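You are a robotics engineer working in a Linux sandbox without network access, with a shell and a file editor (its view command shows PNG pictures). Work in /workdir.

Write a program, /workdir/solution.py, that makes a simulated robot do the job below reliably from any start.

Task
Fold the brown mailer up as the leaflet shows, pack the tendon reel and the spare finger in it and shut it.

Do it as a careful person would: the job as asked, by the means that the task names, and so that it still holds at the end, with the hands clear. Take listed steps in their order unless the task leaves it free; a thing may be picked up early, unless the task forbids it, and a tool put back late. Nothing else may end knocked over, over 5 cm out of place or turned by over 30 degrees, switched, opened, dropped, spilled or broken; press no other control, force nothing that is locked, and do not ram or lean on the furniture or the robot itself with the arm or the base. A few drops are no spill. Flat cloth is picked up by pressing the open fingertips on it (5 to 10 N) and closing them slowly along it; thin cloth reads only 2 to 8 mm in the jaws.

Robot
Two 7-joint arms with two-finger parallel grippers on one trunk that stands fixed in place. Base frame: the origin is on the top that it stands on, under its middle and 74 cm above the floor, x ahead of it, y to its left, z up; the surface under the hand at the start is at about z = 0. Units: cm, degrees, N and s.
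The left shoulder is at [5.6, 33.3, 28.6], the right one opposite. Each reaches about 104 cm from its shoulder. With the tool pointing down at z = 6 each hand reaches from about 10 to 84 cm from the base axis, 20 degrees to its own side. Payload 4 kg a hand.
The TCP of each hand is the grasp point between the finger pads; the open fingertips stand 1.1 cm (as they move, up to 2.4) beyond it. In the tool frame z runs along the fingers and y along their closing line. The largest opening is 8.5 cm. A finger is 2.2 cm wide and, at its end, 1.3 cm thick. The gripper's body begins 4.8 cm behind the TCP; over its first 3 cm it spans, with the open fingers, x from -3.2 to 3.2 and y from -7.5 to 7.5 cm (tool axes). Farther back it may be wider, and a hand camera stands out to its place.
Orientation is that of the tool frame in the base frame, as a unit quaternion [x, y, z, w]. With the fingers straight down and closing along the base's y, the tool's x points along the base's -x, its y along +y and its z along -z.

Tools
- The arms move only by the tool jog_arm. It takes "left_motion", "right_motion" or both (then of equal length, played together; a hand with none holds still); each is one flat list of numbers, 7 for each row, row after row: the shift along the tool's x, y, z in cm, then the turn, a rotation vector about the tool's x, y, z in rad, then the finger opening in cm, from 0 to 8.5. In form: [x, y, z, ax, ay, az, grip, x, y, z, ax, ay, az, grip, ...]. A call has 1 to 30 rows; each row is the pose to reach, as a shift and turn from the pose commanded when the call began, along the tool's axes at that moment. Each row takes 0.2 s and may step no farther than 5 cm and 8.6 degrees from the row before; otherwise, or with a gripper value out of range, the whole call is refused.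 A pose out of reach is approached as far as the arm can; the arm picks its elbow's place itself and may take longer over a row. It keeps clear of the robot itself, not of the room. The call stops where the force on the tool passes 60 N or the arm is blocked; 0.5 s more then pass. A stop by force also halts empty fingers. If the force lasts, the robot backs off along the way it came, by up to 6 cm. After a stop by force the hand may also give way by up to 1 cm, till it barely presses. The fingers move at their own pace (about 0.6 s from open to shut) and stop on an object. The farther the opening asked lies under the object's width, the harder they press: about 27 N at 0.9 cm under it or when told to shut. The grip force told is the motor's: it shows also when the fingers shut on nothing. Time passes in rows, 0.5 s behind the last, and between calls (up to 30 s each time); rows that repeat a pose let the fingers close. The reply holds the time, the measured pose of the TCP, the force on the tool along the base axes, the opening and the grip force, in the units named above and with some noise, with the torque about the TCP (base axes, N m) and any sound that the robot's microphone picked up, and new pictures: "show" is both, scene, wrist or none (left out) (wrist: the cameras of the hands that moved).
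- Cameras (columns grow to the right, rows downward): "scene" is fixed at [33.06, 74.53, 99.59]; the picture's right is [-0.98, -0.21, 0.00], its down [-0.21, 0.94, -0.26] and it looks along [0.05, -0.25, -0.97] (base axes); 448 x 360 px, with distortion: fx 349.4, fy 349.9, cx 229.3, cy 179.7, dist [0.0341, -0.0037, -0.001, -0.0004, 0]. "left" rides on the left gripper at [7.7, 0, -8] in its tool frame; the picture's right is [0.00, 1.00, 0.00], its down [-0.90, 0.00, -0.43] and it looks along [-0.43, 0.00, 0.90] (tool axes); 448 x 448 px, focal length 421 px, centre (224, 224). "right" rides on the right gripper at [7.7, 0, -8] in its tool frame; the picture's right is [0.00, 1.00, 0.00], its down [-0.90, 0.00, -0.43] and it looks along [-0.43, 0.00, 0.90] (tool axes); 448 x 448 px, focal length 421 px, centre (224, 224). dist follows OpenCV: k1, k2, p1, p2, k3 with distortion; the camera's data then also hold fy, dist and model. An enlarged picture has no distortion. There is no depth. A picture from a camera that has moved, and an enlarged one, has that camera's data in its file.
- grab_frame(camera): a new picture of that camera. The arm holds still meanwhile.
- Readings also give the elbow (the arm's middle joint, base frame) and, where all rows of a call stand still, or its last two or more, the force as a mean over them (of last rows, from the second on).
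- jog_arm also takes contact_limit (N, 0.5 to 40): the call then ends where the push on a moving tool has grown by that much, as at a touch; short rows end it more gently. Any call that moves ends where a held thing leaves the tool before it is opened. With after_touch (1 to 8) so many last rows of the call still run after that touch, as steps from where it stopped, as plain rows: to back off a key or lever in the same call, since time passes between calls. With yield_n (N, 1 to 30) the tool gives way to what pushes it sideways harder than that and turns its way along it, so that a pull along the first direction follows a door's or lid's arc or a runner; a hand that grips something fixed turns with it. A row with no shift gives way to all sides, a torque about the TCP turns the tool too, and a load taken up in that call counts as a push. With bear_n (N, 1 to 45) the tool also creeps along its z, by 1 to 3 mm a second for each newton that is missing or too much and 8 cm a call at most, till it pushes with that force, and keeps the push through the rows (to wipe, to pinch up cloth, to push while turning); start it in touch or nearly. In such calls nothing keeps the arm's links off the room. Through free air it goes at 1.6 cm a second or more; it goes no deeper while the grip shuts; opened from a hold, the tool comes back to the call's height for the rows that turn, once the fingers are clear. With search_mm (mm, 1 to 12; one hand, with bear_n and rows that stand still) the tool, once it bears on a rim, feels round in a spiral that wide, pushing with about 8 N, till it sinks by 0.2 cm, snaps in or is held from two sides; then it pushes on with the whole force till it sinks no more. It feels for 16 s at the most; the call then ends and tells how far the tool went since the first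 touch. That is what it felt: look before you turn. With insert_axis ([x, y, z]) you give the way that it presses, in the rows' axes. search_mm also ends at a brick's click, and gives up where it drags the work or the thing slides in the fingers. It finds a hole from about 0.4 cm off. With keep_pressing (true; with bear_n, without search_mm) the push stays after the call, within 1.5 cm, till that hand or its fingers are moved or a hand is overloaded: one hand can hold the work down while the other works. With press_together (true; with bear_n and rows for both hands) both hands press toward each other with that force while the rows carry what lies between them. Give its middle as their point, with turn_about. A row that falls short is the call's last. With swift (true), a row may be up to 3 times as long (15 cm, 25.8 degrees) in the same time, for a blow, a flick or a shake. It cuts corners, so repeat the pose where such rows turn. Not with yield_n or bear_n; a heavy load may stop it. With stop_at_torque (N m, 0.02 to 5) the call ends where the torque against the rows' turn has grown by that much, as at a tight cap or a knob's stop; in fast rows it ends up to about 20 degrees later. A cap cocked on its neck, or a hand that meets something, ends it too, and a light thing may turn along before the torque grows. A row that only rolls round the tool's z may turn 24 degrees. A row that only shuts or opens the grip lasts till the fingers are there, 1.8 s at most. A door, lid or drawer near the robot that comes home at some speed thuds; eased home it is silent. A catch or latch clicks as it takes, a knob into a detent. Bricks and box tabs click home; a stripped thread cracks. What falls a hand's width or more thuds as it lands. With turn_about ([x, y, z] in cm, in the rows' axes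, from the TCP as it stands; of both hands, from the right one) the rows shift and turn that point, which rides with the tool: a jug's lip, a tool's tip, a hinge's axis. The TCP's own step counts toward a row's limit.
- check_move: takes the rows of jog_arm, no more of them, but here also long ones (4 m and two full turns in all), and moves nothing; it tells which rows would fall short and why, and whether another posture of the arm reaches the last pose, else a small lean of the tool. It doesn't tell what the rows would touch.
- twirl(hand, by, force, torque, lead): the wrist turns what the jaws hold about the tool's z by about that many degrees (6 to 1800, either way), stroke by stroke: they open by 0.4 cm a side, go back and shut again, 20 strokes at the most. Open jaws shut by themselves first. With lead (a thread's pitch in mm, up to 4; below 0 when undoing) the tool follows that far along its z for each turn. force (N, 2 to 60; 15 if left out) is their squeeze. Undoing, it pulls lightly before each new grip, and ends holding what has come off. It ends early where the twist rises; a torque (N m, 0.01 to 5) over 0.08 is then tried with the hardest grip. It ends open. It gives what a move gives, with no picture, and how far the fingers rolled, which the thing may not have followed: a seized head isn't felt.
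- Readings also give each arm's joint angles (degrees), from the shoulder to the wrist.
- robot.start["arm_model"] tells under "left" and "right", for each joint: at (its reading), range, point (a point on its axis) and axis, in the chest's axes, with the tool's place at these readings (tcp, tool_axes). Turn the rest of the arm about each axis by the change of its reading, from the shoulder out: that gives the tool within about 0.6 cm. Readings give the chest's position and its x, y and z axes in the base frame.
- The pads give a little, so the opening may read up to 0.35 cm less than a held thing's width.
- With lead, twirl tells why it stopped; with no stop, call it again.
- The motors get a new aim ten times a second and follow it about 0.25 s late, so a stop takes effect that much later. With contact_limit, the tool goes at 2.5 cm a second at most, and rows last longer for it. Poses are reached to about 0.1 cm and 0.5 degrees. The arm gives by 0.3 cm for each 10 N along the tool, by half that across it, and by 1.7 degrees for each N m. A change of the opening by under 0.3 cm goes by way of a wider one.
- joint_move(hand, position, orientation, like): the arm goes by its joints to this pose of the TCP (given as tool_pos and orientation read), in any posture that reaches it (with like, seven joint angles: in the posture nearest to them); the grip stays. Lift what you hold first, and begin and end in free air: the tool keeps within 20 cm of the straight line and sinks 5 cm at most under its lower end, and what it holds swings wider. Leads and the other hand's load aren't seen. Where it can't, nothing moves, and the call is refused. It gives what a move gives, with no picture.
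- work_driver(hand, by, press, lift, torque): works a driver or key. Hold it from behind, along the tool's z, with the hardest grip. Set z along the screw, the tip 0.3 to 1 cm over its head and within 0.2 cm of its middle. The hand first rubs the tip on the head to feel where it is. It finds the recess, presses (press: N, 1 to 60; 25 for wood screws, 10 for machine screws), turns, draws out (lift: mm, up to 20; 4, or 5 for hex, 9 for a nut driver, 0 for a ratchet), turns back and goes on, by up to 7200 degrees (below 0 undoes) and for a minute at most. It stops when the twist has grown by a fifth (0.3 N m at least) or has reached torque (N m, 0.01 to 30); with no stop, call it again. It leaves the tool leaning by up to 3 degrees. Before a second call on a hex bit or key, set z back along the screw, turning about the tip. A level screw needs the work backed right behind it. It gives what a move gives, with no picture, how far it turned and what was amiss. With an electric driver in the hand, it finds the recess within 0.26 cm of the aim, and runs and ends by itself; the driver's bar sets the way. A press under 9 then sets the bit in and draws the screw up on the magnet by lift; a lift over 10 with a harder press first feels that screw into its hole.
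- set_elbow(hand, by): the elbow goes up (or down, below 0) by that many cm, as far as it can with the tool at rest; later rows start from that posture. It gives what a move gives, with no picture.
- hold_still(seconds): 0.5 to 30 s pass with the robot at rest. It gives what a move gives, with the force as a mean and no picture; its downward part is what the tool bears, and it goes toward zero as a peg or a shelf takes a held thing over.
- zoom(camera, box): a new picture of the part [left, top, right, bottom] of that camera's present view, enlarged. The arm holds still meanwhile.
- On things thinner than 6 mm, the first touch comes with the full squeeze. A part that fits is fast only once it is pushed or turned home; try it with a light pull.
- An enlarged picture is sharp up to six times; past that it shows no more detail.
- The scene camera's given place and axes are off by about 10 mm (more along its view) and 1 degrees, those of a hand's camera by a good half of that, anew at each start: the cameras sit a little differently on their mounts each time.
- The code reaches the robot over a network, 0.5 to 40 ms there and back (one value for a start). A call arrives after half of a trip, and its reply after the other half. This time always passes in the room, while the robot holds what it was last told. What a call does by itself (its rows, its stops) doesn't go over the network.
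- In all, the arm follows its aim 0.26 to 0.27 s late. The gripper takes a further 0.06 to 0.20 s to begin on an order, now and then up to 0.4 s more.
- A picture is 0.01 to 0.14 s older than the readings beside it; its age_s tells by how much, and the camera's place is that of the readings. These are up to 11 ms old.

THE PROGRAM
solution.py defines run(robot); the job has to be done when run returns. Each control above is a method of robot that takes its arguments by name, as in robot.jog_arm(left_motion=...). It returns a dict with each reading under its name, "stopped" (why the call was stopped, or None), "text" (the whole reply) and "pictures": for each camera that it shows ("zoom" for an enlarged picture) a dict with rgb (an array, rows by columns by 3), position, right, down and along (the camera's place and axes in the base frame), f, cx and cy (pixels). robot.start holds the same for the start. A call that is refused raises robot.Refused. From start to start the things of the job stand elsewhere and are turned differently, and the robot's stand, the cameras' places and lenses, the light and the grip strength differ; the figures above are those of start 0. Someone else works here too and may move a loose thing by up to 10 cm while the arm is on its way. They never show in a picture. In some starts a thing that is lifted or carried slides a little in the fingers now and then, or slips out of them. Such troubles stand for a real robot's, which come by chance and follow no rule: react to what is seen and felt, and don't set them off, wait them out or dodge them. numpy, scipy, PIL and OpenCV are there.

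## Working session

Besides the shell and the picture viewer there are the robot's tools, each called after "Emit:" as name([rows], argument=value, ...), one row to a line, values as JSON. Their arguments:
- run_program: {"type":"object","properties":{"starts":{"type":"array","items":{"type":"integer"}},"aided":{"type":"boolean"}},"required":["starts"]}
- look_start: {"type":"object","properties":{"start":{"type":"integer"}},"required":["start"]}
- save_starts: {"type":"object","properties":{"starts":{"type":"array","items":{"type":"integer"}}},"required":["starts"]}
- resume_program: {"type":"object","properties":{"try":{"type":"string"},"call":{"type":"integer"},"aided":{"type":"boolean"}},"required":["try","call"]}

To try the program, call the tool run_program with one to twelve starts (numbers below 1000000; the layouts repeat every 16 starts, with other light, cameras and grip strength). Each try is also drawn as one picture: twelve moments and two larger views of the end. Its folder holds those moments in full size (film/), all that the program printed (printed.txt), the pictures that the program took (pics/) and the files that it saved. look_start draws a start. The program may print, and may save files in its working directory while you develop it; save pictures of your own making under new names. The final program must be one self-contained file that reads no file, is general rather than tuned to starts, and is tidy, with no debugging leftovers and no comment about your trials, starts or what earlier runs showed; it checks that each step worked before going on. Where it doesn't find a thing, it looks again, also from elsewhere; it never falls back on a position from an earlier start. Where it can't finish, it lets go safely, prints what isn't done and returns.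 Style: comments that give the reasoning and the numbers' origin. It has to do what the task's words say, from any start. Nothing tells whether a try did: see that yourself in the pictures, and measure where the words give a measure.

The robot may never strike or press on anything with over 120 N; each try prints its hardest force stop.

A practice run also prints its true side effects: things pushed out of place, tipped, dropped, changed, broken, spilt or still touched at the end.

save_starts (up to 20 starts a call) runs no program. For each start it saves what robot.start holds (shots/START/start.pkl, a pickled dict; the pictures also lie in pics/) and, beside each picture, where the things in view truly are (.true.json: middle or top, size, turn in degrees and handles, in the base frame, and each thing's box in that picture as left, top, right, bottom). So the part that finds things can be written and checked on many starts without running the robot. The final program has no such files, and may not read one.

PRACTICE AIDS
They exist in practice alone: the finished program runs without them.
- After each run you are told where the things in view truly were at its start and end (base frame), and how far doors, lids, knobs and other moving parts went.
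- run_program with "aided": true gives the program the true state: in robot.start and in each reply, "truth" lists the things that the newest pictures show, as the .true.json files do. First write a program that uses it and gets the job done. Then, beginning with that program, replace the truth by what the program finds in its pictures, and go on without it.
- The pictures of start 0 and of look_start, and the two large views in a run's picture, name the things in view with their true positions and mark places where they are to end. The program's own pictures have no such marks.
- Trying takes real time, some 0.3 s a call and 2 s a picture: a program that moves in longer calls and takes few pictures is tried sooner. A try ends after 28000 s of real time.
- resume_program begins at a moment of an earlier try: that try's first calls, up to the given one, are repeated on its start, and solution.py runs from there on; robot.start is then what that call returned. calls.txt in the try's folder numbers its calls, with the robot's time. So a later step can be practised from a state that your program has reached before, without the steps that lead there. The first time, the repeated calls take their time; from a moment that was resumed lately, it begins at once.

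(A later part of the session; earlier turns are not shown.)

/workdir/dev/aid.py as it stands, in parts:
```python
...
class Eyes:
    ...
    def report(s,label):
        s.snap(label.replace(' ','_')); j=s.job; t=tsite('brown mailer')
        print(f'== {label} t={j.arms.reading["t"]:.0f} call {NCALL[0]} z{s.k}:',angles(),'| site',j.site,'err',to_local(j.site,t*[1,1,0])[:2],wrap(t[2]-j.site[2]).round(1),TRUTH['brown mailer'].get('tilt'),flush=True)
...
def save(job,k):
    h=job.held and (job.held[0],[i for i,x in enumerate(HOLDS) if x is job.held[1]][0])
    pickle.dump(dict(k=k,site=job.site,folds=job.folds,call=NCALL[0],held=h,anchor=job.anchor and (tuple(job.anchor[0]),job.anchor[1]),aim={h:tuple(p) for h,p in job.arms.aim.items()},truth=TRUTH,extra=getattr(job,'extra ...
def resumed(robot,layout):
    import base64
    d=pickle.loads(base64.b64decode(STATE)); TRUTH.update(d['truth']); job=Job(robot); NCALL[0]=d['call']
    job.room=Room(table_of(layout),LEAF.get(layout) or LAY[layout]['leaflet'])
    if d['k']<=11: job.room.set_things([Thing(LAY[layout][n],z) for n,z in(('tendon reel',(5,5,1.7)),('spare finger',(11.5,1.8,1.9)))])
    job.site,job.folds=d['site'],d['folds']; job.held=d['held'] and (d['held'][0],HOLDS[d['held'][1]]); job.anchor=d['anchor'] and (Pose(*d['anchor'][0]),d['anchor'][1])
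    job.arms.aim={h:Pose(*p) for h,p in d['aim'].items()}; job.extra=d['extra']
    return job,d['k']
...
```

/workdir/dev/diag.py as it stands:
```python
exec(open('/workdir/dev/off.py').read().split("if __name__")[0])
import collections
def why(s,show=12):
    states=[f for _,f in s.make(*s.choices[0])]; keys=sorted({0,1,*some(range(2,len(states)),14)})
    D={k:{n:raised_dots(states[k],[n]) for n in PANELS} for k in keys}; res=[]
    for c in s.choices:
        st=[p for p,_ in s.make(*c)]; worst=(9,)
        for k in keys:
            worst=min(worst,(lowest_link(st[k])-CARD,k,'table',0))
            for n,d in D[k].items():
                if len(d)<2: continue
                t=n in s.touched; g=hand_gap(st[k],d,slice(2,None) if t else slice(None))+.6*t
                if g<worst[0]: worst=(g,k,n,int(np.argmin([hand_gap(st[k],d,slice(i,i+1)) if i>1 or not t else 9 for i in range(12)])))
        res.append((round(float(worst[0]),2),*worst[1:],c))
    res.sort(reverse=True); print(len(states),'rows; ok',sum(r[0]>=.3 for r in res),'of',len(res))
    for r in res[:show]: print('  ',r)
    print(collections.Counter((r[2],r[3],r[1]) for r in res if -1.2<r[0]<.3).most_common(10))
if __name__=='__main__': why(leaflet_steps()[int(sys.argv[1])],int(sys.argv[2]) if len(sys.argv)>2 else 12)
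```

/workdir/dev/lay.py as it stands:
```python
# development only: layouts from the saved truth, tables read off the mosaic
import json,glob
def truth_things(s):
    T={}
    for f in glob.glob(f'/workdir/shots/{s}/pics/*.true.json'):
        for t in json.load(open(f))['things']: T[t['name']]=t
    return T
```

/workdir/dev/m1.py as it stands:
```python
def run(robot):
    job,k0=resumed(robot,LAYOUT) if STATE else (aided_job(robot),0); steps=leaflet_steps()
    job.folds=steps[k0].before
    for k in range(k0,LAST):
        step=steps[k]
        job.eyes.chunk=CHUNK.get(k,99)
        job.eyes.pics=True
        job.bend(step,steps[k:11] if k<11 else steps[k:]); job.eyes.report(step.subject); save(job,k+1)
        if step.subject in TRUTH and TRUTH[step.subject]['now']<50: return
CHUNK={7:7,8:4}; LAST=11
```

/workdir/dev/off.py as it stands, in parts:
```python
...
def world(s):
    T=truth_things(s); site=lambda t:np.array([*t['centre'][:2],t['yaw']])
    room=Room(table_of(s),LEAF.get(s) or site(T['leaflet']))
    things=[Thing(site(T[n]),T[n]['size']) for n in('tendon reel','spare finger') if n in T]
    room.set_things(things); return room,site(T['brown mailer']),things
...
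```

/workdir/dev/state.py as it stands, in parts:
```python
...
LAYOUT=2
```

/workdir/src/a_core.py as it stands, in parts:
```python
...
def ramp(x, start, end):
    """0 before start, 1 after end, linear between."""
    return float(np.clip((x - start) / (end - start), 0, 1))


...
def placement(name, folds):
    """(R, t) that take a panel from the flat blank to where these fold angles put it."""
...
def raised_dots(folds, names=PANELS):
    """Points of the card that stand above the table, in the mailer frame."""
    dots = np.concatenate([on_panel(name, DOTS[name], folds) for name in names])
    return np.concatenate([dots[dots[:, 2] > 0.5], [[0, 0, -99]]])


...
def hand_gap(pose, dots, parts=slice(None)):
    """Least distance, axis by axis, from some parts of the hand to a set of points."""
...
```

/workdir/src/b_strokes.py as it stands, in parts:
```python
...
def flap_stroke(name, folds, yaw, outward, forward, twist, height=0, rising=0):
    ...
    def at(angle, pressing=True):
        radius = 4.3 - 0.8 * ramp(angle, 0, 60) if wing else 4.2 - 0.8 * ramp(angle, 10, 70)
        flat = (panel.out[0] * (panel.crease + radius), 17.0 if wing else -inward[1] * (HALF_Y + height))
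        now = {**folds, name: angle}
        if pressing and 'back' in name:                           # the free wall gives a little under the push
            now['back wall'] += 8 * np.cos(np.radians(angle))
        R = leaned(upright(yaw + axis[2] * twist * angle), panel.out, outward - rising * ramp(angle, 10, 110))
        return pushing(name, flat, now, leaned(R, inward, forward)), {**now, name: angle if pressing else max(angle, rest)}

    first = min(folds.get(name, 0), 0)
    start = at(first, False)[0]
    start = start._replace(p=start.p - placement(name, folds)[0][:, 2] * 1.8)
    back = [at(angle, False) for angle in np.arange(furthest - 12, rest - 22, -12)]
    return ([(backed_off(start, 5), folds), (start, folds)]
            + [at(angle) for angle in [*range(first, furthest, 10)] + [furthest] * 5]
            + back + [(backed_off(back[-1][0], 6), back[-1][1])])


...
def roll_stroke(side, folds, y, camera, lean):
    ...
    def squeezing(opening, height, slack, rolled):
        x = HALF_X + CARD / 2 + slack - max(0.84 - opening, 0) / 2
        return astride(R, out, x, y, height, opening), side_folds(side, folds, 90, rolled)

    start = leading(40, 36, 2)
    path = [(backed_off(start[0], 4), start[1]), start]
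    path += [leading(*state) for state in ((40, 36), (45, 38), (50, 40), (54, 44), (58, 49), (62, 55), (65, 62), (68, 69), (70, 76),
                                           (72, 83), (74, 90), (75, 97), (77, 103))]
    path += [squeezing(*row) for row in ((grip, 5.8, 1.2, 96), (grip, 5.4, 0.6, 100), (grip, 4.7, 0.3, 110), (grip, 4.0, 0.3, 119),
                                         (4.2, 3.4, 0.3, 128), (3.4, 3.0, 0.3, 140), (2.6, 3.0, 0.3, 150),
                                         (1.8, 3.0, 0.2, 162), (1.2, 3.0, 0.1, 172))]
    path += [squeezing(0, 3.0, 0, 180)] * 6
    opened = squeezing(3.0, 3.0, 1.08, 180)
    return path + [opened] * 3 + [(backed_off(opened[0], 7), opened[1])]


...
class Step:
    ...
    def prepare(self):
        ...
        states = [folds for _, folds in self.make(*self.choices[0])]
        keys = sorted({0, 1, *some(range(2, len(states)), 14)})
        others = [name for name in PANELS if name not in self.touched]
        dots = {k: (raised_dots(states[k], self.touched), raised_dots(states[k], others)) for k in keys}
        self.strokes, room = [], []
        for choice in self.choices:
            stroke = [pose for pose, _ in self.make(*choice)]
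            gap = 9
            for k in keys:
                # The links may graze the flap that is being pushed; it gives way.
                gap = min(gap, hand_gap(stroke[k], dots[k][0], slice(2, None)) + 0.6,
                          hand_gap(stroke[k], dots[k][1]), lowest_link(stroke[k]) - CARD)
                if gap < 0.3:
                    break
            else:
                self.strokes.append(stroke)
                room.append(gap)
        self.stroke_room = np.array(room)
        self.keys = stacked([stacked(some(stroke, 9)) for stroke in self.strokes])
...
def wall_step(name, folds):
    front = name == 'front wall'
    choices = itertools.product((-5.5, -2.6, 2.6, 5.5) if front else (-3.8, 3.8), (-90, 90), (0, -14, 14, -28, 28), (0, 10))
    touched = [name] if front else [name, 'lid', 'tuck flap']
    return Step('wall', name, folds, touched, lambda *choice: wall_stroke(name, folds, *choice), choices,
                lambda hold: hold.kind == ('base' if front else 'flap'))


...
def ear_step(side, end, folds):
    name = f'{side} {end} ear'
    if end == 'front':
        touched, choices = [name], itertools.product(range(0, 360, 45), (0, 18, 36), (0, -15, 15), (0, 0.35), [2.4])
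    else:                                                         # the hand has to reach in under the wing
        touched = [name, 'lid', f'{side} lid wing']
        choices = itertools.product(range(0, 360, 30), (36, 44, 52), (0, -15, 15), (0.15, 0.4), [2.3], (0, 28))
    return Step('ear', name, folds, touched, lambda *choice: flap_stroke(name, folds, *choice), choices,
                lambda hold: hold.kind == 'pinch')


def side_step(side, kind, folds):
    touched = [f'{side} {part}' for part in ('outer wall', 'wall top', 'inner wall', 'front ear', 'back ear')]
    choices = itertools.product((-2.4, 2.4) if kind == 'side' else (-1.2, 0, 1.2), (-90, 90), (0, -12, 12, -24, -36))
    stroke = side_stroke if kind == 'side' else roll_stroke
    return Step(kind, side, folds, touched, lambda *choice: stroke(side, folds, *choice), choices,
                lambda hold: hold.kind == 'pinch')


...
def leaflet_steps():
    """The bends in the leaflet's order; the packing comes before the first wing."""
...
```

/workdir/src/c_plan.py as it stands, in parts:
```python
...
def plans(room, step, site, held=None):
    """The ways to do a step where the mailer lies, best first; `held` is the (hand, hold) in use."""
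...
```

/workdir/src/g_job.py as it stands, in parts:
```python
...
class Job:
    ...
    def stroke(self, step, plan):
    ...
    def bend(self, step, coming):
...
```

```bash
cd /workdir && python - <<'E'
p='src/b_strokes.py'; s=open(p).read()
s=s.replace("(0, 0.35), [2.4])","(0, 0.35), [3.7])")
s=s.replace("(0.15, 0.4), [2.3], (0, 28))","(0.15, 0.4), (2.3, 3.0, 3.6), (0, 28))")
open(p,'w').write(s)
E
python dev/diag.py 3 40; python dev/diag.py 4 6
```

```text
38 rows; ok 99 of 1296
   (0.83, 24, 'back wall', 0, (210, 52, 15, 0.4, 3.6, 28))
   (0.83, 24, 'back wall', 0, (30, 52, 15, 0.4, 3.6, 28))
   (0.79, 24, 'back wall', 0, (210, 52, 15, 0.15, 3.6, 28))
   (0.79, 24, 'back wall', 0, (30, 52, 15, 0.15, 3.6, 28))
   (0.76, 24, 'back wall', 0, (30, 52, 15, 0.15, 3.0, 28))
   (0.75, 24, 'back wall', 0, (30, 52, 15, 0.4, 3.0, 28))
   (0.72, 1, 'left lid wing', 6, (240, 52, 15, 0.15, 3.0, 28))
   (0.72, 1, 'left lid wing', 6, (60, 52, 15, 0.15, 3.0, 28))
   (0.72, 1, 'left back ear', 2, (30, 52, 15, 0.4, 2.3, 28))
   (0.7, 24, 'back wall', 2, (60, 52, 15, 0.4, 3.0, 28))
   (0.65, 24, 'back wall', 0, (240, 52, 15, 0.15, 3.6, 28))
   (0.65, 24, 'back wall', 0, (60, 52, 15, 0.15, 3.6, 28))
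   (0.63, 24, 'back wall', 0, (240, 52, 15, 0.4, 3.6, 28))
   (0.63, 24, 'back wall', 0, (60, 52, 15, 0.4, 3.6, 28))
   (0.62, 24, 'back wall', 2, (30, 52, 15, 0.15, 3.0, 0))
   (0.62, 24, 'back wall', 0, (180, 52, 15, 0.4, 3.6, 28))
   (0.62, 24, 'back wall', 0, (0, 52, 15, 0.4, 3.6, 28))
   (0.61, 24, 'back wall', 2, (210, 52, 0, 0.4, 3.6, 28))
   (0.61, 24, 'back wall', 2, (30, 52, 0, 0.4, 3.6, 28))
   (0.61, 1, 'table', 0, (240, 52, 15, 0.4, 3.0, 28))
   (0.61, 1, 'left back ear', 2, (210, 44, 15, 0.4, 2.3, 28))
   (0.61, 1, 'left back ear', 2, (30, 44, 15, 0.4, 2.3, 28))
   (0.59, 24, 'back wall', 2, (0, 52, 15, 0.4, 3.6, 0))
   (0.55, 24, 'back wall', 2, (210, 52, 0, 0.4, 3.0, 28))
   (0.51, 24, 'back wall', 2, (270, 52, 0, 0.15, 3.6, 28))
   (0.5, 24, 'back wall', 2, (30, 52, 15, 0.15, 3.6, 0))
   (0.5, 1, 'left lid wing', 6, (240, 44, 15, 0.4, 3.6, 28))
   (0.5, 1, 'left lid wing', 6, (240, 44, 15, 0.4, 3.6, 0))
   (0.5, 1, 'left lid wing', 6, (60, 44, 15, 0.4, 3.6, 28))
   (0.5, 1, 'left lid wing', 6, (60, 44, 15, 0.4, 3.6, 0))
   (0.49, 34, 'left front ear', 5, (0, 52, 15, 0.4, 3.0, 0))
   (0.49, 29, 'left back ear', 2, (240, 44, 0, 0.15, 2.3, 28))
   (0.49, 29, 'back wall', 2, (180, 44, 0, 0.4, 3.6, 28))
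   (0.49, 29, 'back wall', 2, (0, 44, 0, 0.4, 3.6, 28))
   (0.47, 29, 'left lid wing', 10, (90, 52, 0, 0.15, 3.6, 28))
   (0.47, 1, 'left lid wing', 6, (210, 44, 15, 0.4, 3.0, 28))
   (0.47, 1, 'left lid wing', 6, (210, 44, 15, 0.4, 3.0, 0))
   (0.47, 1, 'left lid wing', 6, (210, 44, 15, 0.15, 3.0, 28))
   (0.47, 1, 'left lid wing', 6, (210, 44, 15, 0.15, 3.0, 0))
   (0.47, 1, 'left lid wing', 6, (30, 44, 15, 0.4, 3.0, 28))
[(('left lid wing', 6, 1), 231), (('left lid wing', 7, 29), 91), (('back wall', 2, 24), 88), (('left front ear', 5, 29), 60), (('table', 0, 13), 59), (('back wall', 3, 24), 39), (('front wall', 5, 29), 38), (('left lid wing', 10, 29), 37), (('table', 0, 7), 35), (('left lid wing', 4, 1), 30)]
33 rows; ok 30 of 144
   (0.65, 20, 'front wall', 2, (315, 0, 0, 0, 3.7))
   (0.65, 20, 'front wall', 2, (135, 0, 0, 0, 3.7))
   (0.65, 18, 'front wall', 2, (315, 0, 0, 0.35, 3.7))
   (0.65, 18, 'front wall', 2, (135, 0, 0, 0.35, 3.7))
   (0.64, 27, 'left back ear', 0, (270, 0, 0, 0, 3.7))
   (0.64, 27, 'left back ear', 0, (90, 0, 0, 0, 3.7))
[(('front wall', 2, 20), 36), (('front wall', 2, 18), 10), (('left back ear', 1, 27), 8), (('front wall', 3, 20), 6), (('left lid wing', 5, 16), 6), (('front wall', 2, 14), 4), (('left back ear', 2, 14), 4), (('front wall', 2, 16), 4), (('front wall', 3, 18), 4), (('left lid wing', 5, 11), 3)]
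```

```bash
cd /workdir && python - <<'E'
p='src/b_strokes.py'; s=open(p).read()
s=s.replace("(0, 0.35), [3.7])","(0, 0.35), [3.6])")
s=s.replace("range(0, 360, 30), (36, 44, 52), (0, -15, 15), (0.15, 0.4), (2.3, 3.0, 3.6), (0, 28))","range(0, 360, 30), (44, 52), (0, 15, 25), (0.15, 0.4), [3.4], (15, 40))")
s=s.replace("path += [squeezing(0, 3.0, 0, 180)] * 6","path += [squeezing(0.6, 3.0, 0, 180)] * 3 + [squeezing(0.6, height, 0, 180) for height in (2.8, 2.6, 2.4, 2.2, 2.2)]")
open(p,'w').write(s)
E
python dev/diag.py 3 3; N=11 python dev/off.py 2; sed -i 's/^CHUNK=.*/CHUNK={3:8,7:7,8:4}; LAST=9/' dev/m1.py; ./rs runs/046_start2 3 dev/m1.py
```

```text
38 rows; ok 71 of 288
   (0.84, 1, 'left lid wing', 4, (30, 52, 15, 0.4, 3.4, 40))
   (0.83, 7, 'table', 0, (210, 52, 15, 0.4, 3.4, 40))
   (0.8, 24, 'back wall', 0, (60, 52, 25, 0.4, 3.4, 15))
[(('left lid wing', 6, 1), 38), (('left front ear', 5, 29), 30), (('left lid wing', 4, 1), 20), (('front wall', 5, 24), 20), (('left front ear', 5, 15), 12), (('front wall', 5, 29), 12), (('left lid wing', 5, 24), 8), (('left lid wing', 5, 34), 8), (('left front ear', 5, 21), 8), (('back wall', 2, 24), 7)]
best possible [6.6, 6.7, 1.8, 2.5, 1.9, 2.6, 1.9, 2.1, 2.1, 2.1, 2.1]
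== layout 2 [  27.5   43.4 -108. ]
 0l2.7 1l2.6 2l1.8
   slide 25 to [ 33.5  22.4 232. ]:  3l2.4 4l1.8
   slide 5 to [ 36.5  22.4 572. ]:  5r1.5 6r1.3 7r2.1 8r2.1 9l2.1 10l2.1   (67s)
resume 046_start2 call 68
```

Emit:
resume_program(try="046_start2", call=68, aided=true)

```text
start 2: the program crashed; ended at 342 s after 59 calls; force stops 0; side effects: wh mailer front is still touched; wh mailer right dust is still touched; picture: runs/050_start2/film.png
truly, at the start (base frame, cm): brown mailer middle [27.5, 43.4, 0.1], turned -108.0 degrees; tendon reel middle [49.2, 59.3, 0.9], turned 172.0 degrees; brown mailer inside top [27.9, 43.3, 0.3], turned -108.0 degrees; spare finger middle [38.3, 64.7, 1.0], turned -44.0 degrees; brown mailer back wall middle [35.3, 40.9, 0.1], turned to -0.0 degrees (shut 90.0, open 0.0); leaflet middle [57.6, 15.3, 13.3], turned -138.0 degrees; brown mailer left back ear middle [38.4, 51.0, 0.1], turned to 0.0 degrees (shut 90.0, open 0.0); brown mailer lid middle [42.9, 38.4, 0.1], turned to -0.0 degrees (shut 90.0, open 0.0); brown mailer left lid wing middle [46.0, 47.8, 0.1], turned to 0.0 degrees (shut 90.0, open 0.0); brown mailer left outer wall middle [31.2, 54.6, 0.1], turned to -0.0 degrees (shut 90.0, open 0.0); brown mailer left wall top middle [32.2, 57.7, 0.1], turned to -0.0 degrees (shut 90.0, open 0.0); brown mailer tuck flap middle [50.2, 36.0, 0.1], turned to -0.0 degrees (shut 90.0, open 0.0); brown mailer right back ear middle [31.8, 30.8, 0.1], turned to 0.0 degrees (shut 90.0, open 0.0); brown mailer right lid wing middle [39.8, 28.9, 0.1], turned to 0.0 degrees (shut 90.0, open 0.0); brown mailer left inner wall middle [33.2, 60.8, 0.1], turned to -0.0 degrees (shut 90.0, open 0.0); brown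 mailer front wall middle [19.8, 45.9, 0.1], turned to 0.0 degrees (shut 90.0, open 0.0)
truly, at the end (base frame, cm): brown mailer middle [37.0, 22.6, 0.1], turned -147.0 degrees; tendon reel middle [49.2, 59.3, 0.9], turned 172.0 degrees; spare finger middle [38.3, 64.7, 1.0], turned -44.0 degrees; brown mailer right lid wing middle [33.8, 9.5, 9.3], turned to -11.3 degrees (shut 90.0, open 0.0); brown mailer left front ear middle [42.5, 29.7, 3.0], turned to 86.5 degrees (shut 90.0, open 0.0); brown mailer right back ear middle [32.4, 11.5, 3.0], turned to -45.1 degrees (shut 90.0, open 0.0); brown mailer front wall middle [34.2, 26.9, 3.1], turned to 89.9 degrees (shut 90.0, open 0.0); brown mailer left back ear middle [45.6, 24.8, 3.0], turned to 89.8 degrees (shut 90.0, open 0.0); brown mailer left outer wall middle [46.8, 29.1, 0.1], turned to 0.1 degrees (shut 90.0, open 0.0); brown mailer right outer wall middle [27.2, 16.1, 0.1], turned to 0.0 degrees (shut 90.0, open 0.0); brown mailer right wall top middle [24.4, 14.3, 0.1], turned to -0.0 degrees (shut 90.0, open 0.0); brown mailer back wall middle [39.8, 18.3, 3.2], turned to 89.5 degrees (shut 90.0, open 0.0); brown mailer left wall top middle [49.6, 30.9, 0.1], turned to 0.8 degrees (shut 90.0, open 0.0); brown mailer right inner wall middle [21.7, 12.5, 0.1], turned to 0.1 degrees (shut 90.0, open 0.0); brown mailer lid middle [41.9, 15.2, 9.6], turned to -47.0 degrees (shut 90.0, open 0.0); brown mailer left inner wall middle [52.3, 32.7, 0.2], turned to 0.8 degrees (shut 90.0, open 0.0)
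truly, parts that move: brown mailer back wall turns from 90 (shut) to 0 (open) degrees: -0 at the start, -0 to 95.9 on the way, 89.5 at the end; brown mailer left back ear turns from 90 (shut) to 0 (open) degrees: 0 at the start, -45.7 to 168.5 on the way, 89.8 at the end; brown mailer lid turns from 90 (shut) to 0 (open) degrees: -0 at the start, -47 to -0 on the way, -47 at the end; brown mailer left lid wing turns from 90 (shut) to 0 (open) degrees: 0 at the start, 0 to 0.1 on the way, 0.1 at the end; brown mailer left outer wall turns from 90 (shut) to 0 (open) degrees: -0 at the start, -1.1 to 0.5 on the way, 0.1 at the end; brown mailer left wall top turns from 90 (shut) to 0 (open) degrees: -0 at the start, -0 to 0.9 on the way, 0.8 at the end; brown mailer tuck flap turns from 90 (shut) to 0 (open) degrees: -0 at the start, -0.4 to -0 on the way, -0.4 at the end; brown mailer right back ear turns from 90 (shut) to 0 (open) degrees: 0 at the start, -45.5 to 0 on the way, -45.1 at the end
measured one
  site error [0.97 0.11] 0.6
   bw=89 e=0.0,0.0,0.0 fw=70 lbe=-46 lfe=-1 lid=-42 rbe=-46 rfe=-1
   ~ right hand out of reach, approached as far as the arm can: row 1
   elbow right [ 13.04 -10.39  63.36] [17.59, -11.96, 63.09]
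   bw=87 e=-0.1,0.0,0.2 fw=90 lid=-43
left back ear: left margin 1.8 axis [-0.79 -0.16  0.59] cam [-0.58  0.5  -0.64] tip [-10.36   9.2    4.19] | hold pinch [ 4.1  -5.1   3.39] [ 0.26 -0.    0.97] | offset [0. 0. 0.] call 91
   8/36 z3 F [0.2 2.  0.3] err [-0.08 -0.15  0.06] g 0.02 bw=96 lbe=23 H [ 0. -0.  0.]
   16/36 z4 F [-1.3  0.8  0.6] err [-0.23 -0.17  0.21] g 0.02 bw=91 e=-0.1,0.1,0.2 lbe=101 liw=1 low=-1 lwt=1 row=1 H [1. 2. 1.]
   24/36 z5 F [-0.3 -0.5 -0.5] err [-0.04 -0.01  0.06] g 0.02 bw=84 e=-0.1,0.0,0.2 lbe=168 H [ 0. -0.  1.]
   32/36 z6 F [-0.7 -1.1  0.8] err [-0.15 -0.01  0.17] g 0.02 lbe=103 H [0. 0. 1.]
   36/36 z7 F [ 0.  -0.2 -1. ] err [-0.33 -0.28  0.14] g 0.02 lbe=90 H [ 1. -0.  1.]
== left back ear t=254 call 102 z8: bw=84 fw=90 lbe=90 lfe=-1 liw=1 low=-1 lwt=1 lid=-43 rbe=-46 rfe=-1 row=1 | site [  33.34   19.12 -128.2 ] err [-0.1  0. ] 0.2 1
   
left front ear: left margin 1.9 axis [-0. -0.  1.] cam [-1.  0.  0.] tip [-12.6   -6.62   3.24] | hold pinch [ 4.1  -5.1   3.39] [ 0.26 -0.    0.97] | offset [0. 0. 0.] call 105
== left front ear t=267 call 108 z10: bw=84 fw=90 lbe=90 lfe=87 liw=1 low=-1 lwt=1 lid=-43 rbe=-46 rfe=-1 row=1 | site [  33.34   19.18 -127.92] err [-0.13 -0.03] -0.1 1
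   ~ right hand out of reach, approached as far as the arm can: row 1
   elbow right [15.87 -6.65 59.87] [11.35, -4.9, 59.54]
  site error [-0.04  0.08] 0.1
   bw=86 e=0.0,0.0,0.0 fw=70 lfe=86 low=0 row=0
   ~ right hand out of reach, approached as far as the arm can: row 1
   elbow right [ 7.36 -6.07 60.89] [1.65, -5.81, 60.31]
Traceback (most recent call last):
  File "solution.py", line 1516, in run
    job.bend(step,steps[k:11] if k<11 else steps[k:]); job.eyes.report(step.subject); save(job,k+1)
    ~~~~~~~~^^^^^^^^^^^^^^^^^^^^^^^^^^^^^^^^^^^^^^^^^
  File "solution.py", line 1414, in bend
    self.stroke(step, plan)
    ~~~~~~~~~~~^^^^^^^^^^^^
  File "solution.py", line 1380, in stroke
    raise Trouble('the finger met the card too early')
<run_path>.Trouble: the finger met the card too early
```

View /workdir/runs/050_start2/film.png

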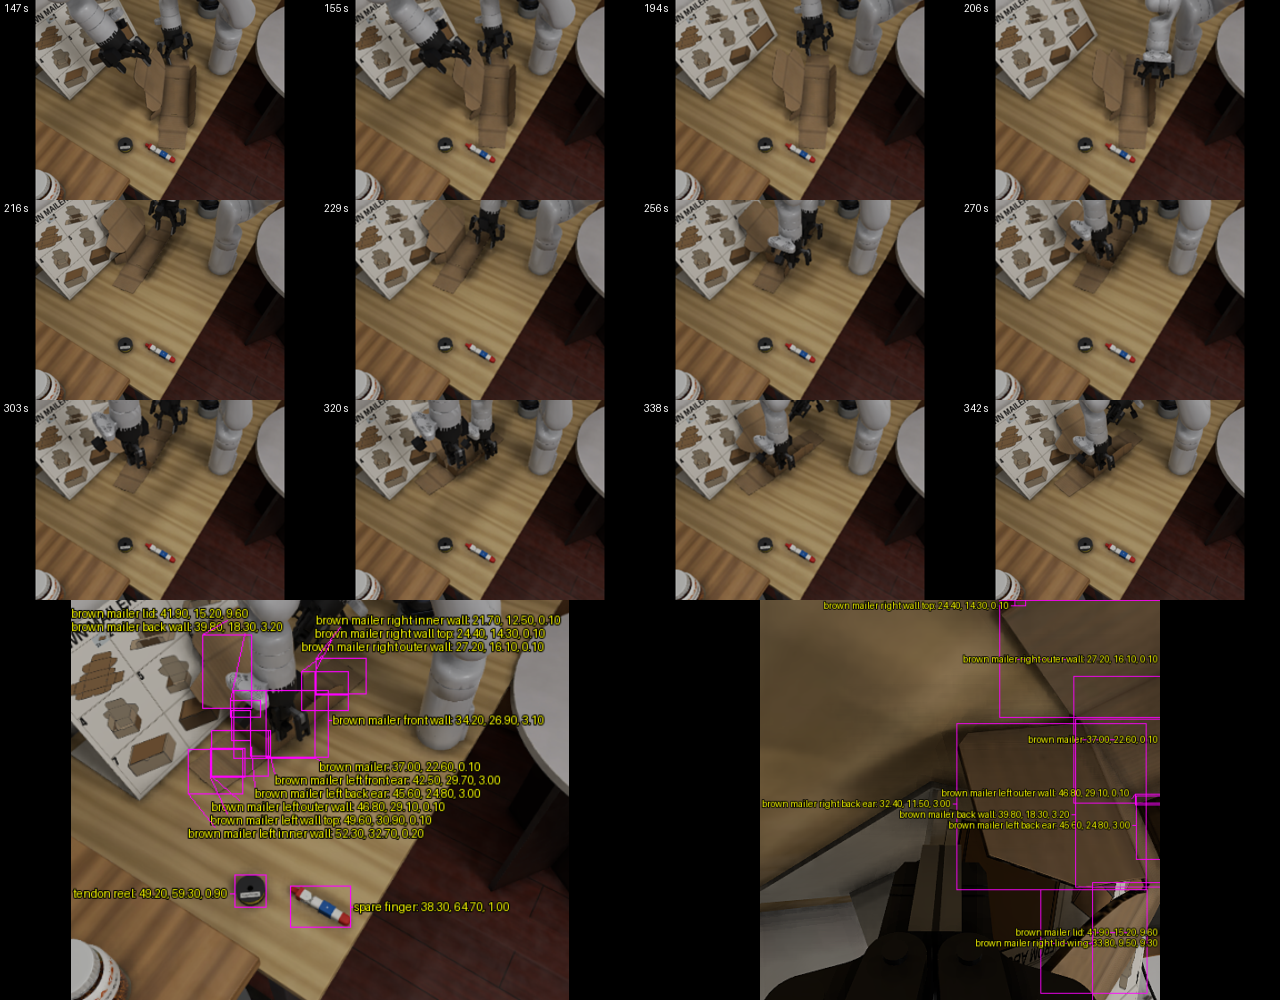

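```bash
cd /workdir && tail -22 runs/050_start2/calls.txt | tr '\n' ';'; cat > /tmp/a.py <<'E'
exec(open('/workdir/dev/off.py').read().split("if __name__")[0])
room,site,things=world(2); site=np.array([37.0,22.6,-147.6]); steps=leaflet_steps(); st=steps[5]
import itertools
for p in itertools.islice(plans(room,st,site),3):
    a,b=p.stroke[:2]; print(p.margin,p.worker,a.R[:,2],a.R[:,0])
    d=raised_dots(st.before,['right lid wing'])
    for u in np.linspace(0,1,6):
        P=a._replace(p=a.p+(b.p-a.p)*u); g=[hand_gap(P,d,slice(i,i+1)) for i in range(12)]; print('  ',u.round(1),np.round(g,1))
E
python /tmp/a.py
```

```text
106 265.7 s jog_arm;107 266.7 s jog_arm;108 266.7 s zoom;109 268.8 s jog_arm;110 270.1 s jog_arm;111 302.5 s jog_arm;112 308.3 s jog_arm;113 309.9 s jog_arm;114 310.9 s set_elbow;115 314.3 s jog_arm;116 316.5 s jog_arm;117 318.0 s jog_arm;118 320.0 s jog_arm;119 321.3 s jog_arm;120 321.3 s zoom;121 323.9 s jog_arm;122 326.3 s jog_arm;123 329.6 s jog_arm;124 331.6 s jog_arm;125 338.4 s jog_arm;126 339.5 s set_elbow;127 342.0 s jog_arm;1.5007294893264769 right [-0.7  0.2 -0.7] [ 0.5 -0.5 -0.7]
   0.0 [0.8 0.4 0.6 1.6 1.5 3.  3.  3.  3.  3.  3.  3. ]
   0.2 [ 0.8  0.4 -0.1  0.9  0.9  3.   3.   3.   3.   3.   3.   3. ]
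   0.4 [ 0.8  0.4 -0.1  0.1  0.2  2.9  2.1  3.   3.   3.   3.   3. ]
   0.6 [ 1.2  0.9  0.2 -0.2  0.   2.4  1.3  2.6  3.   3.   3.   3. ]
   0.8 [ 1.8  1.3  0.7 -0.4  0.   1.9  0.5  1.6  3.   3.   3.   3. ]
   1.0 [ 2.   1.8  1.   0.1  0.   1.5 -0.1  1.   2.6  3.   3.   3. ]
1.457062768936157 right [-0.7  0.2 -0.7] [ 0.7 -0.2 -0.7]
   0.0 [0.5 0.3 0.6 1.6 1.4 3.  3.  3.  3.  3.  3.  3. ]
   0.2 [0.5 0.3 0.  0.8 0.8 3.  3.  3.  3.  3.  3.  3. ]
   0.4 [ 0.6  0.4 -0.4  0.3  0.1  2.9  2.   3.   3.   3.   3.   3. ]
   0.6 [ 1.   0.9  0.   0.2 -0.1  2.4  1.3  2.5  3.   3.   3.   3. ]
   0.8 [ 1.4  1.4  0.6  0.2 -0.1  2.   0.5  1.5  3.   3.   3.   3. ]
   1.0 [ 2.   1.7  0.9  0.2 -0.1  1.6 -0.1  0.8  2.5  3.   3.   3. ]
1.5007294893264769 right [-0.7  0.2 -0.7] [ 0.5 -0.5 -0.7]
   0.0 [0.8 0.4 0.6 1.6 1.5 3.  3.  3.  3.  3.  3.  3. ]
   0.2 [ 0.8  0.4 -0.1  0.9  0.9  3.   3.   3.   3.   3.   3.   3. ]
   0.4 [ 0.8  0.4 -0.1  0.1  0.2  2.9  2.1  3.   3.   3.   3.   3. ]
   0.6 [ 1.2  0.9  0.2 -0.2  0.   2.4  1.3  2.6  3.   3.   3.   3. ]
   0.8 [ 1.8  1.3  0.7 -0.4  0.   1.9  0.5  1.6  3.   3.   3.   3. ]
   1.0 [ 2.   1.8  1.   0.1  0.   1.5 -0.1  1.   2.6  3.   3.   3. ]
```

```bash
cd /workdir && python - <<'E'
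p='src/b_strokes.py'; s=open(p).read()
s=s.replace("""        touched = [name, 'lid', f'{side} lid wing']
        choices = itertools.product(range(0, 360, 30), (44, 52), (0, 15, 25), (0.15, 0.4), [3.4], (15, 40))""",
"""        touched = [name]
        choices = itertools.product(range(0, 360, 15), (40, 48, 56), (-15, 0, 15), (0, 0.25), [3.3], (0, 25, 45))""")
s=s.replace("""    start = start._replace(p=start.p - placement(name, folds)[0][:, 2] * 1.8)
""","""    start = start._replace(p=start.p - placement(name, folds)[0][:, 2] * 1.3)
""")
s=s.replace("""radius = 4.3 - 0.8 * ramp(angle, 0, 60) if wing else 4.2 - 0.8 * ramp(angle, 10, 70)""","""radius = 4.3 - 0.8 * ramp(angle, 0, 60) if wing else 4.3 - 0.8 * ramp(angle, 20, 80)""")
s=s.replace("""outward - rising * ramp(angle, 10, 110))""","""outward - rising * ramp(angle, 50, 140))""")
s=s.replace("""            gap = 9
            for k in keys:
""","""            gap = min(hand_gap(stroke[0]._replace(p=p), dots[0][1]) for p in np.linspace(stroke[0].p, stroke[1].p, 4))
            for k in keys:
""")
open(p,'w').write(s)
p='dev/diag.py'; s=open(p).read()
s=s.replace("worst=(9,)\n","worst=(min(hand_gap(st[0]._replace(p=p),d) for n,d in D[0].items() if n not in s.touched for p in np.linspace(st[0].p,st[1].p,4)),-1,'approach',0)\n")
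open(p,'w').write(s)
E
time python dev/diag.py 3 45
```

```text
38 rows; ok 26 of 1296
   (0.86, -1, 'approach', 0, (45, 56, 15, 0.25, 3.3, 45))
   (0.79, 29, 'back wall', 2, (30, 56, 15, 0.25, 3.3, 45))
   (0.74, 13, 'table', 0, (45, 56, 15, 0.25, 3.3, 25))
   (0.71, 24, 'back wall', 2, (30, 56, 15, 0.25, 3.3, 25))
   (0.68, 34, 'left front ear', 5, (15, 56, 15, 0.25, 3.3, 25))
   (0.63, 24, 'back wall', 3, (45, 56, 15, 0, 3.3, 0))
   (0.52, 29, 'left lid wing', 5, (15, 56, 15, 0.25, 3.3, 45))
   (0.51, 24, 'back wall', 2, (15, 56, 15, 0.25, 3.3, 0))
   (0.43, 29, 'left lid wing', 5, (45, 56, 15, 0, 3.3, 45))
   (0.38, -1, 'approach', 0, (240, 56, 15, 0, 3.3, 45))
   (0.38, -1, 'approach', 0, (240, 56, 15, 0, 3.3, 25))
   (0.38, -1, 'approach', 0, (60, 56, 15, 0, 3.3, 45))
   (0.38, -1, 'approach', 0, (60, 56, 15, 0, 3.3, 25))
   (0.37, -1, 'approach', 0, (210, 48, 0, 0.25, 3.3, 45))
   (0.34, 24, 'back wall', 3, (30, 56, 0, 0, 3.3, 0))
   (0.33, 29, 'table', 0, (30, 56, 15, 0.25, 3.3, 0))
   (0.32, 24, 'lid', 2, (210, 48, 0, 0.25, 3.3, 25))
   (0.31, 24, 'back wall', 2, (15, 56, 0, 0.25, 3.3, 0))
   (0.31, -1, 'approach', 0, (225, 48, 15, 0.25, 3.3, 45))
   (0.31, -1, 'approach', 0, (225, 48, 15, 0.25, 3.3, 25))
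   (0.31, -1, 'approach', 0, (225, 48, 15, 0.25, 3.3, 0))
   (0.31, -1, 'approach', 0, (45, 48, 15, 0.25, 3.3, 45))
   (0.31, -1, 'approach', 0, (45, 48, 15, 0.25, 3.3, 25))
   (0.31, -1, 'approach', 0, (45, 48, 15, 0.25, 3.3, 0))
   (0.3, -1, 'approach', 0, (180, 48, 0, 0.25, 3.3, 0))
   (0.3, -1, 'approach', 0, (0, 48, 0, 0.25, 3.3, 0))
   (0.28, 29, 'tuck flap', 10, (30, 56, 0, 0.25, 3.3, 45))
   (0.25, 24, 'lid', 2, (30, 56, 0, 0.25, 3.3, 25))
   (0.23, 24, 'left lid wing', 5, (195, 48, 0, 0.25, 3.3, 25))
   (0.23, 24, 'left lid wing', 5, (15, 48, 0, 0.25, 3.3, 25))
   (0.21, 24, 'back wall', 3, (345, 56, 0, 0.25, 3.3, 0))
   (0.21, 24, 'back wall', 2, (0, 56, 0, 0.25, 3.3, 0))
   (0.21, -1, 'approach', 0, (210, 48, 15, 0, 3.3, 45))
   (0.21, -1, 'approach', 0, (30, 48, 15, 0, 3.3, 45))
   (0.2, 32, 'left lid wing', 5, (0, 56, 15, 0.25, 3.3, 45))
   (0.2, 24, 'back wall', 2, (210, 48, 0, 0.25, 3.3, 0))
   (0.2, 24, 'back wall', 2, (15, 56, 0, 0.25, 3.3, 25))
   (0.19, -1, 'approach', 0, (180, 48, 15, 0.25, 3.3, 45))
   (0.19, -1, 'approach', 0, (180, 48, 15, 0.25, 3.3, 0))
   (0.19, -1, 'approach', 0, (0, 48, 15, 0.25, 3.3, 45))
   (0.19, -1, 'approach', 0, (0, 48, 15, 0.25, 3.3, 0))
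   (0.17, 32, 'left lid wing', 5, (30, 56, 15, 0, 3.3, 45))
   (0.17, 24, 'back wall', 2, (195, 48, 0, 0.25, 3.3, 0))
   (0.17, 24, 'back wall', 2, (15, 48, 0, 0.25, 3.3, 0))
   (0.16, -1, 'approach', 0, (195, 48, 15, 0.25, 3.3, 45))
[(('approach', 0, -1), 314), (('table', 0, 10), 119), (('left lid wing', 7, 29), 60), (('left lid wing', 5, 29), 51), (('left lid wing', 5, 24), 41), (('left lid wing', 5, 7), 39), (('left lid wing', 5, 15), 38), (('table', 0, 13), 36), (('left lid wing', 5, 13), 36), (('left lid wing', 10, 29), 32)]
real	0m46.066s
user	0m45.853s
sys	0m0.202s
```

```bash
cd /workdir && cat > dev/m7.py <<'E'
def run(robot):
    job,k0=resumed(robot,LAYOUT); a=job.arms; job.eyes.pics=True
    s1=side_step('left','side',job.folds); s2=side_step('left','roll',s1.after)
    for k,(step,c) in enumerate(((s1,7),(s2,4))):
        job.eyes.chunk=c; job.bend(step,[s1,s2][k:]); job.eyes.report(step.subject); save(job,6+k)
E
./rs runs/050_start2 5 dev/m7.py
```

```text
resume 050_start2 call 108
```

Emit:
resume_program(try="050_start2", call=108, aided=true)

```text
start 2: the program ran to its end; ended at 317 s after 45 calls; force stops 0; side effects: wh mailer front is still touched; picture: runs/051_start2/film.png
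truly, at the start (base frame, cm): brown mailer middle [27.5, 43.4, 0.1], turned -108.0 degrees; tendon reel middle [49.2, 59.3, 0.9], turned 172.0 degrees; brown mailer inside top [27.9, 43.3, 0.3], turned -108.0 degrees; spare finger middle [38.3, 64.7, 1.0], turned -44.0 degrees; brown mailer back wall middle [35.3, 40.9, 0.1], turned to -0.0 degrees (shut 90.0, open 0.0); leaflet middle [57.6, 15.3, 13.3], turned -138.0 degrees; brown mailer left back ear middle [38.4, 51.0, 0.1], turned to 0.0 degrees (shut 90.0, open 0.0); brown mailer lid middle [42.9, 38.4, 0.1], turned to -0.0 degrees (shut 90.0, open 0.0); brown mailer left lid wing middle [46.0, 47.8, 0.1], turned to 0.0 degrees (shut 90.0, open 0.0); brown mailer left outer wall middle [31.2, 54.6, 0.1], turned to -0.0 degrees (shut 90.0, open 0.0); brown mailer left wall top middle [32.2, 57.7, 0.1], turned to -0.0 degrees (shut 90.0, open 0.0); brown mailer tuck flap middle [50.2, 36.0, 0.1], turned to -0.0 degrees (shut 90.0, open 0.0); brown mailer right back ear middle [31.8, 30.8, 0.1], turned to 0.0 degrees (shut 90.0, open 0.0); brown mailer right lid wing middle [39.8, 28.9, 0.1], turned to 0.0 degrees (shut 90.0, open 0.0); brown mailer left inner wall middle [33.2, 60.8, 0.1], turned to -0.0 degrees (shut 90.0, open 0.0); brown mailer front wall middle [19.8, 45.9, 0.1], turned to 0.0 degrees (shut 90.0, open 0.0)
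truly, at the end (base frame, cm): brown mailer middle [33.5, 19.2, 0.1], turned -128.0 degrees; tendon reel middle [49.2, 59.3, 0.9], turned 172.0 degrees; brown mailer inside top [33.9, 18.9, 0.3], turned -128.0 degrees; spare finger middle [38.3, 64.7, 1.0], turned -44.0 degrees; brown mailer front wall middle [29.5, 22.4, 3.1], turned to 90.1 degrees (shut 90.0, open 0.0); brown mailer left wall top middle [38.8, 25.8, 6.2], turned to 83.6 degrees (shut 90.0, open 0.0); brown mailer right front ear middle [22.9, 14.0, 3.0], turned to -0.9 degrees (shut 90.0, open 0.0); brown mailer left inner wall middle [38.6, 25.6, 3.3], turned to 95.6 degrees (shut 90.0, open 0.0); brown mailer left outer wall middle [38.9, 26.1, 3.2], turned to 89.6 degrees (shut 90.0, open 0.0); brown mailer left lid wing middle [47.0, 21.3, 9.6], turned to 0.8 degrees (shut 90.0, open 0.0); brown mailer left back ear middle [41.2, 23.9, 3.2], turned to 89.5 degrees (shut 90.0, open 0.0); brown mailer left front ear middle [36.5, 27.6, 3.0], turned to 89.5 degrees (shut 90.0, open 0.0); brown mailer right outer wall middle [26.3, 9.9, 0.2], turned to 0.5 degrees (shut 90.0, open 0.0); brown mailer back wall middle [37.8, 15.9, 3.2], turned to 85.7 degrees (shut 90.0, open 0.0); brown mailer lid middle [40.8, 13.5, 9.5], turned to -43.1 degrees (shut 90.0, open 0.0); brown mailer right wall top middle [24.3, 7.3, 0.2], turned to 1.2 degrees (shut 90.0, open 0.0)
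truly, parts that move: brown mailer back wall turns from 90 (shut) to 0 (open) degrees: -0 at the start, -0 to 85.7 on the way, 85.7 at the end; brown mailer left back ear turns from 90 (shut) to 0 (open) degrees: 0 at the start, -45.7 to 167.2 on the way, 89.5 at the end; brown mailer lid turns from 90 (shut) to 0 (open) degrees: -0 at the start, -43.5 to -0 on the way, -43.1 at the end; brown mailer left lid wing turns from 90 (shut) to 0 (open) degrees: 0 at the start, 0 to 0.8 on the way, 0.8 at the end; brown mailer left outer wall turns from 90 (shut) to 0 (open) degrees: -0 at the start, -0 to 90.4 on the way, 89.6 at the end; brown mailer left wall top turns from 90 (shut) to 0 (open) degrees: -0 at the start, -0 to 99.2 on the way, 83.6 at the end; brown mailer tuck flap turns from 90 (shut) to 0 (open) degrees: -0 at the start, -0.4 to -0 on the way, -0.4 at the end; brown mailer right back ear turns from 90 (shut) to 0 (open) degrees: 0 at the start, -45.2 to 0 on the way, -44.9 at the end
g=1 low=1 lwt=1 lid=-43 rbe=-46 rfe=-1 row=3]   bw=84 e=0.0,0.1,-0.1 fw=90 lbe=90 lfe=87 lid=-43 low=1 lwing=1 lwt=1 rbe=-45 rfe=-1 row=3
left: left margin 2.1 axis [-0.31 -0.    0.95] cam [0. 1. 0.] tip [-17.4    2.4   -0.83] | hold pinch [ 4.1  -5.1   3.39] [ 0.26 -0.    0.97] | offset [0.1 0.  0. ] call 115
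   7/44 z2 F [-3.1  0.6  0.5] err [-0.02  0.03  0.18] g 6.84 lbe=89 liw=8 low=8 lwt=9 H [ 3. -0.  1.]
   14/44 z3 F [-1.6 -0.2  1.8] err [ 0.16 -0.12  0.16] g 4.07 liw=24 low=0 lwt=45 H [ 2. -1. -0.]
   21/44 z4 F [-2.9  0.5 -1. ] err [ 0.03 -0.11  0.05] g 0.25 liw=17 low=12 lwt=62 H [ 3. -0.  1.]
   28/44 z5 F [-1.2  0.2 -1. ] err [ 0.18 -0.13  0.11] g 0.25 e=-0.1,0.1,-0.1 liw=7 low=52 lwt=30 rwt=1 H [1. 1. 2.]
   35/44 z6 F [-3.4  0.4 -3.2] err [-0.05 -0.17  0.07] g 0.25 lbe=90 lfe=90 liw=-5 low=90 lwt=4 H [4. 0. 5.]
   42/44 z7 F [ 0.2 -0.2  0.6] err [ 0.06 -0.18  0.13] g 6.86 lfe=87 liw=4 low=51 lwt=24 H [ 0. -0.  1.]
   44/44 z8 F [-0.6  0.1 -1. ] err [ 0.02 -0.17  0.1 ] g 6.86 low=44 H [-0.  0.  2.]
== left t=296 call 131 z9: bw=85 fw=90 lbe=90 lfe=87 liw=4 lwing=1 low=44 lwt=24 lid=-43 rbe=-45 rfe=-1 row=1 rwt=1 | site [  33.53   19.12 -128.11] err [-0.11  0.  ] 0.1 0
   bw=85 e=-0.0,-0.1,0.1 row=1
left: left margin 2.1 axis [-0. -0.  1.] cam [0. 1. 0.] tip [-18.44   0.     7.74] | hold pinch [ 4.1  -5.1   3.39] [ 0.26 -0.    0.97] | offset [0. 0. 0.] call 134
   4/34 z11 F [-0.   0.2  0.5] err [-0.04  0.01  0.11] g 4.56 lfe=88 low=61 lwt=26 H [ 1. -0.  4.]
   8/34 z12 F [0.2 0.3 0.8] err [-0.   -0.06  0.07] g 4.56 lbe=89 lfe=89 liw=7 low=82 lwt=36 H [-1. -1.  1.]
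   12/34 z13 F [-1.   1.5  1.6] err [ 0.01 -0.04  0.14] g 4.56 lbe=90 lfe=90 liw=14 low=90 lwt=66 row=0 H [ 1. -1.  4.]
   16/34 z14 F [-0.3  0.2  1.6] err [ 0.1   0.   -0.04] g 4.56 e=-0.1,0.0,0.1 liw=15 lwt=96 H [-0. -2.  3.]
   20/34 z15 F [1.6 1.2 1.7] err [ 0.12  0.11 -0.01] g 2.61 bw=86 liw=50 lwt=99 H [-1. -0.  5.]
   24/34 z16 F [-0.6 -0.1  4.2] err [-0.07  0.11  0.13] g 0.80 e=-0.0,-0.1,0.1 liw=104 lwt=76 H [1. 1. 4.]
   ~ heard: click
   28/34 z17 F [ 0.6 -0.6  7.8] err [-0.07  0.13  0.35] g 0.80 liw=97 lwt=84 H [ 1. -1.  3.]
   32/34 z18 F [1.1 0.  0. ] err [ 0.04 -0.03  0.05] g 3.00 e=-0.1,0.0,0.1 lfe=89 liw=96 H [ 2. -1.  3.]
   34/34 z19 F [ 0.5  0.3 -0.2] err [ 0.16  0.34 -0.06] g 3.00  H [ 1. -0.  3.]
== left t=316 call 153 z20: bw=86 fw=90 lbe=90 lfe=90 liw=96 lwing=1 low=90 lwt=84 lid=-43 rbe=-45 rfe=-1 rwt=1 | site [  33.48   19.14 -128.05] err [-0.06 -0.02] 0.0 0
```

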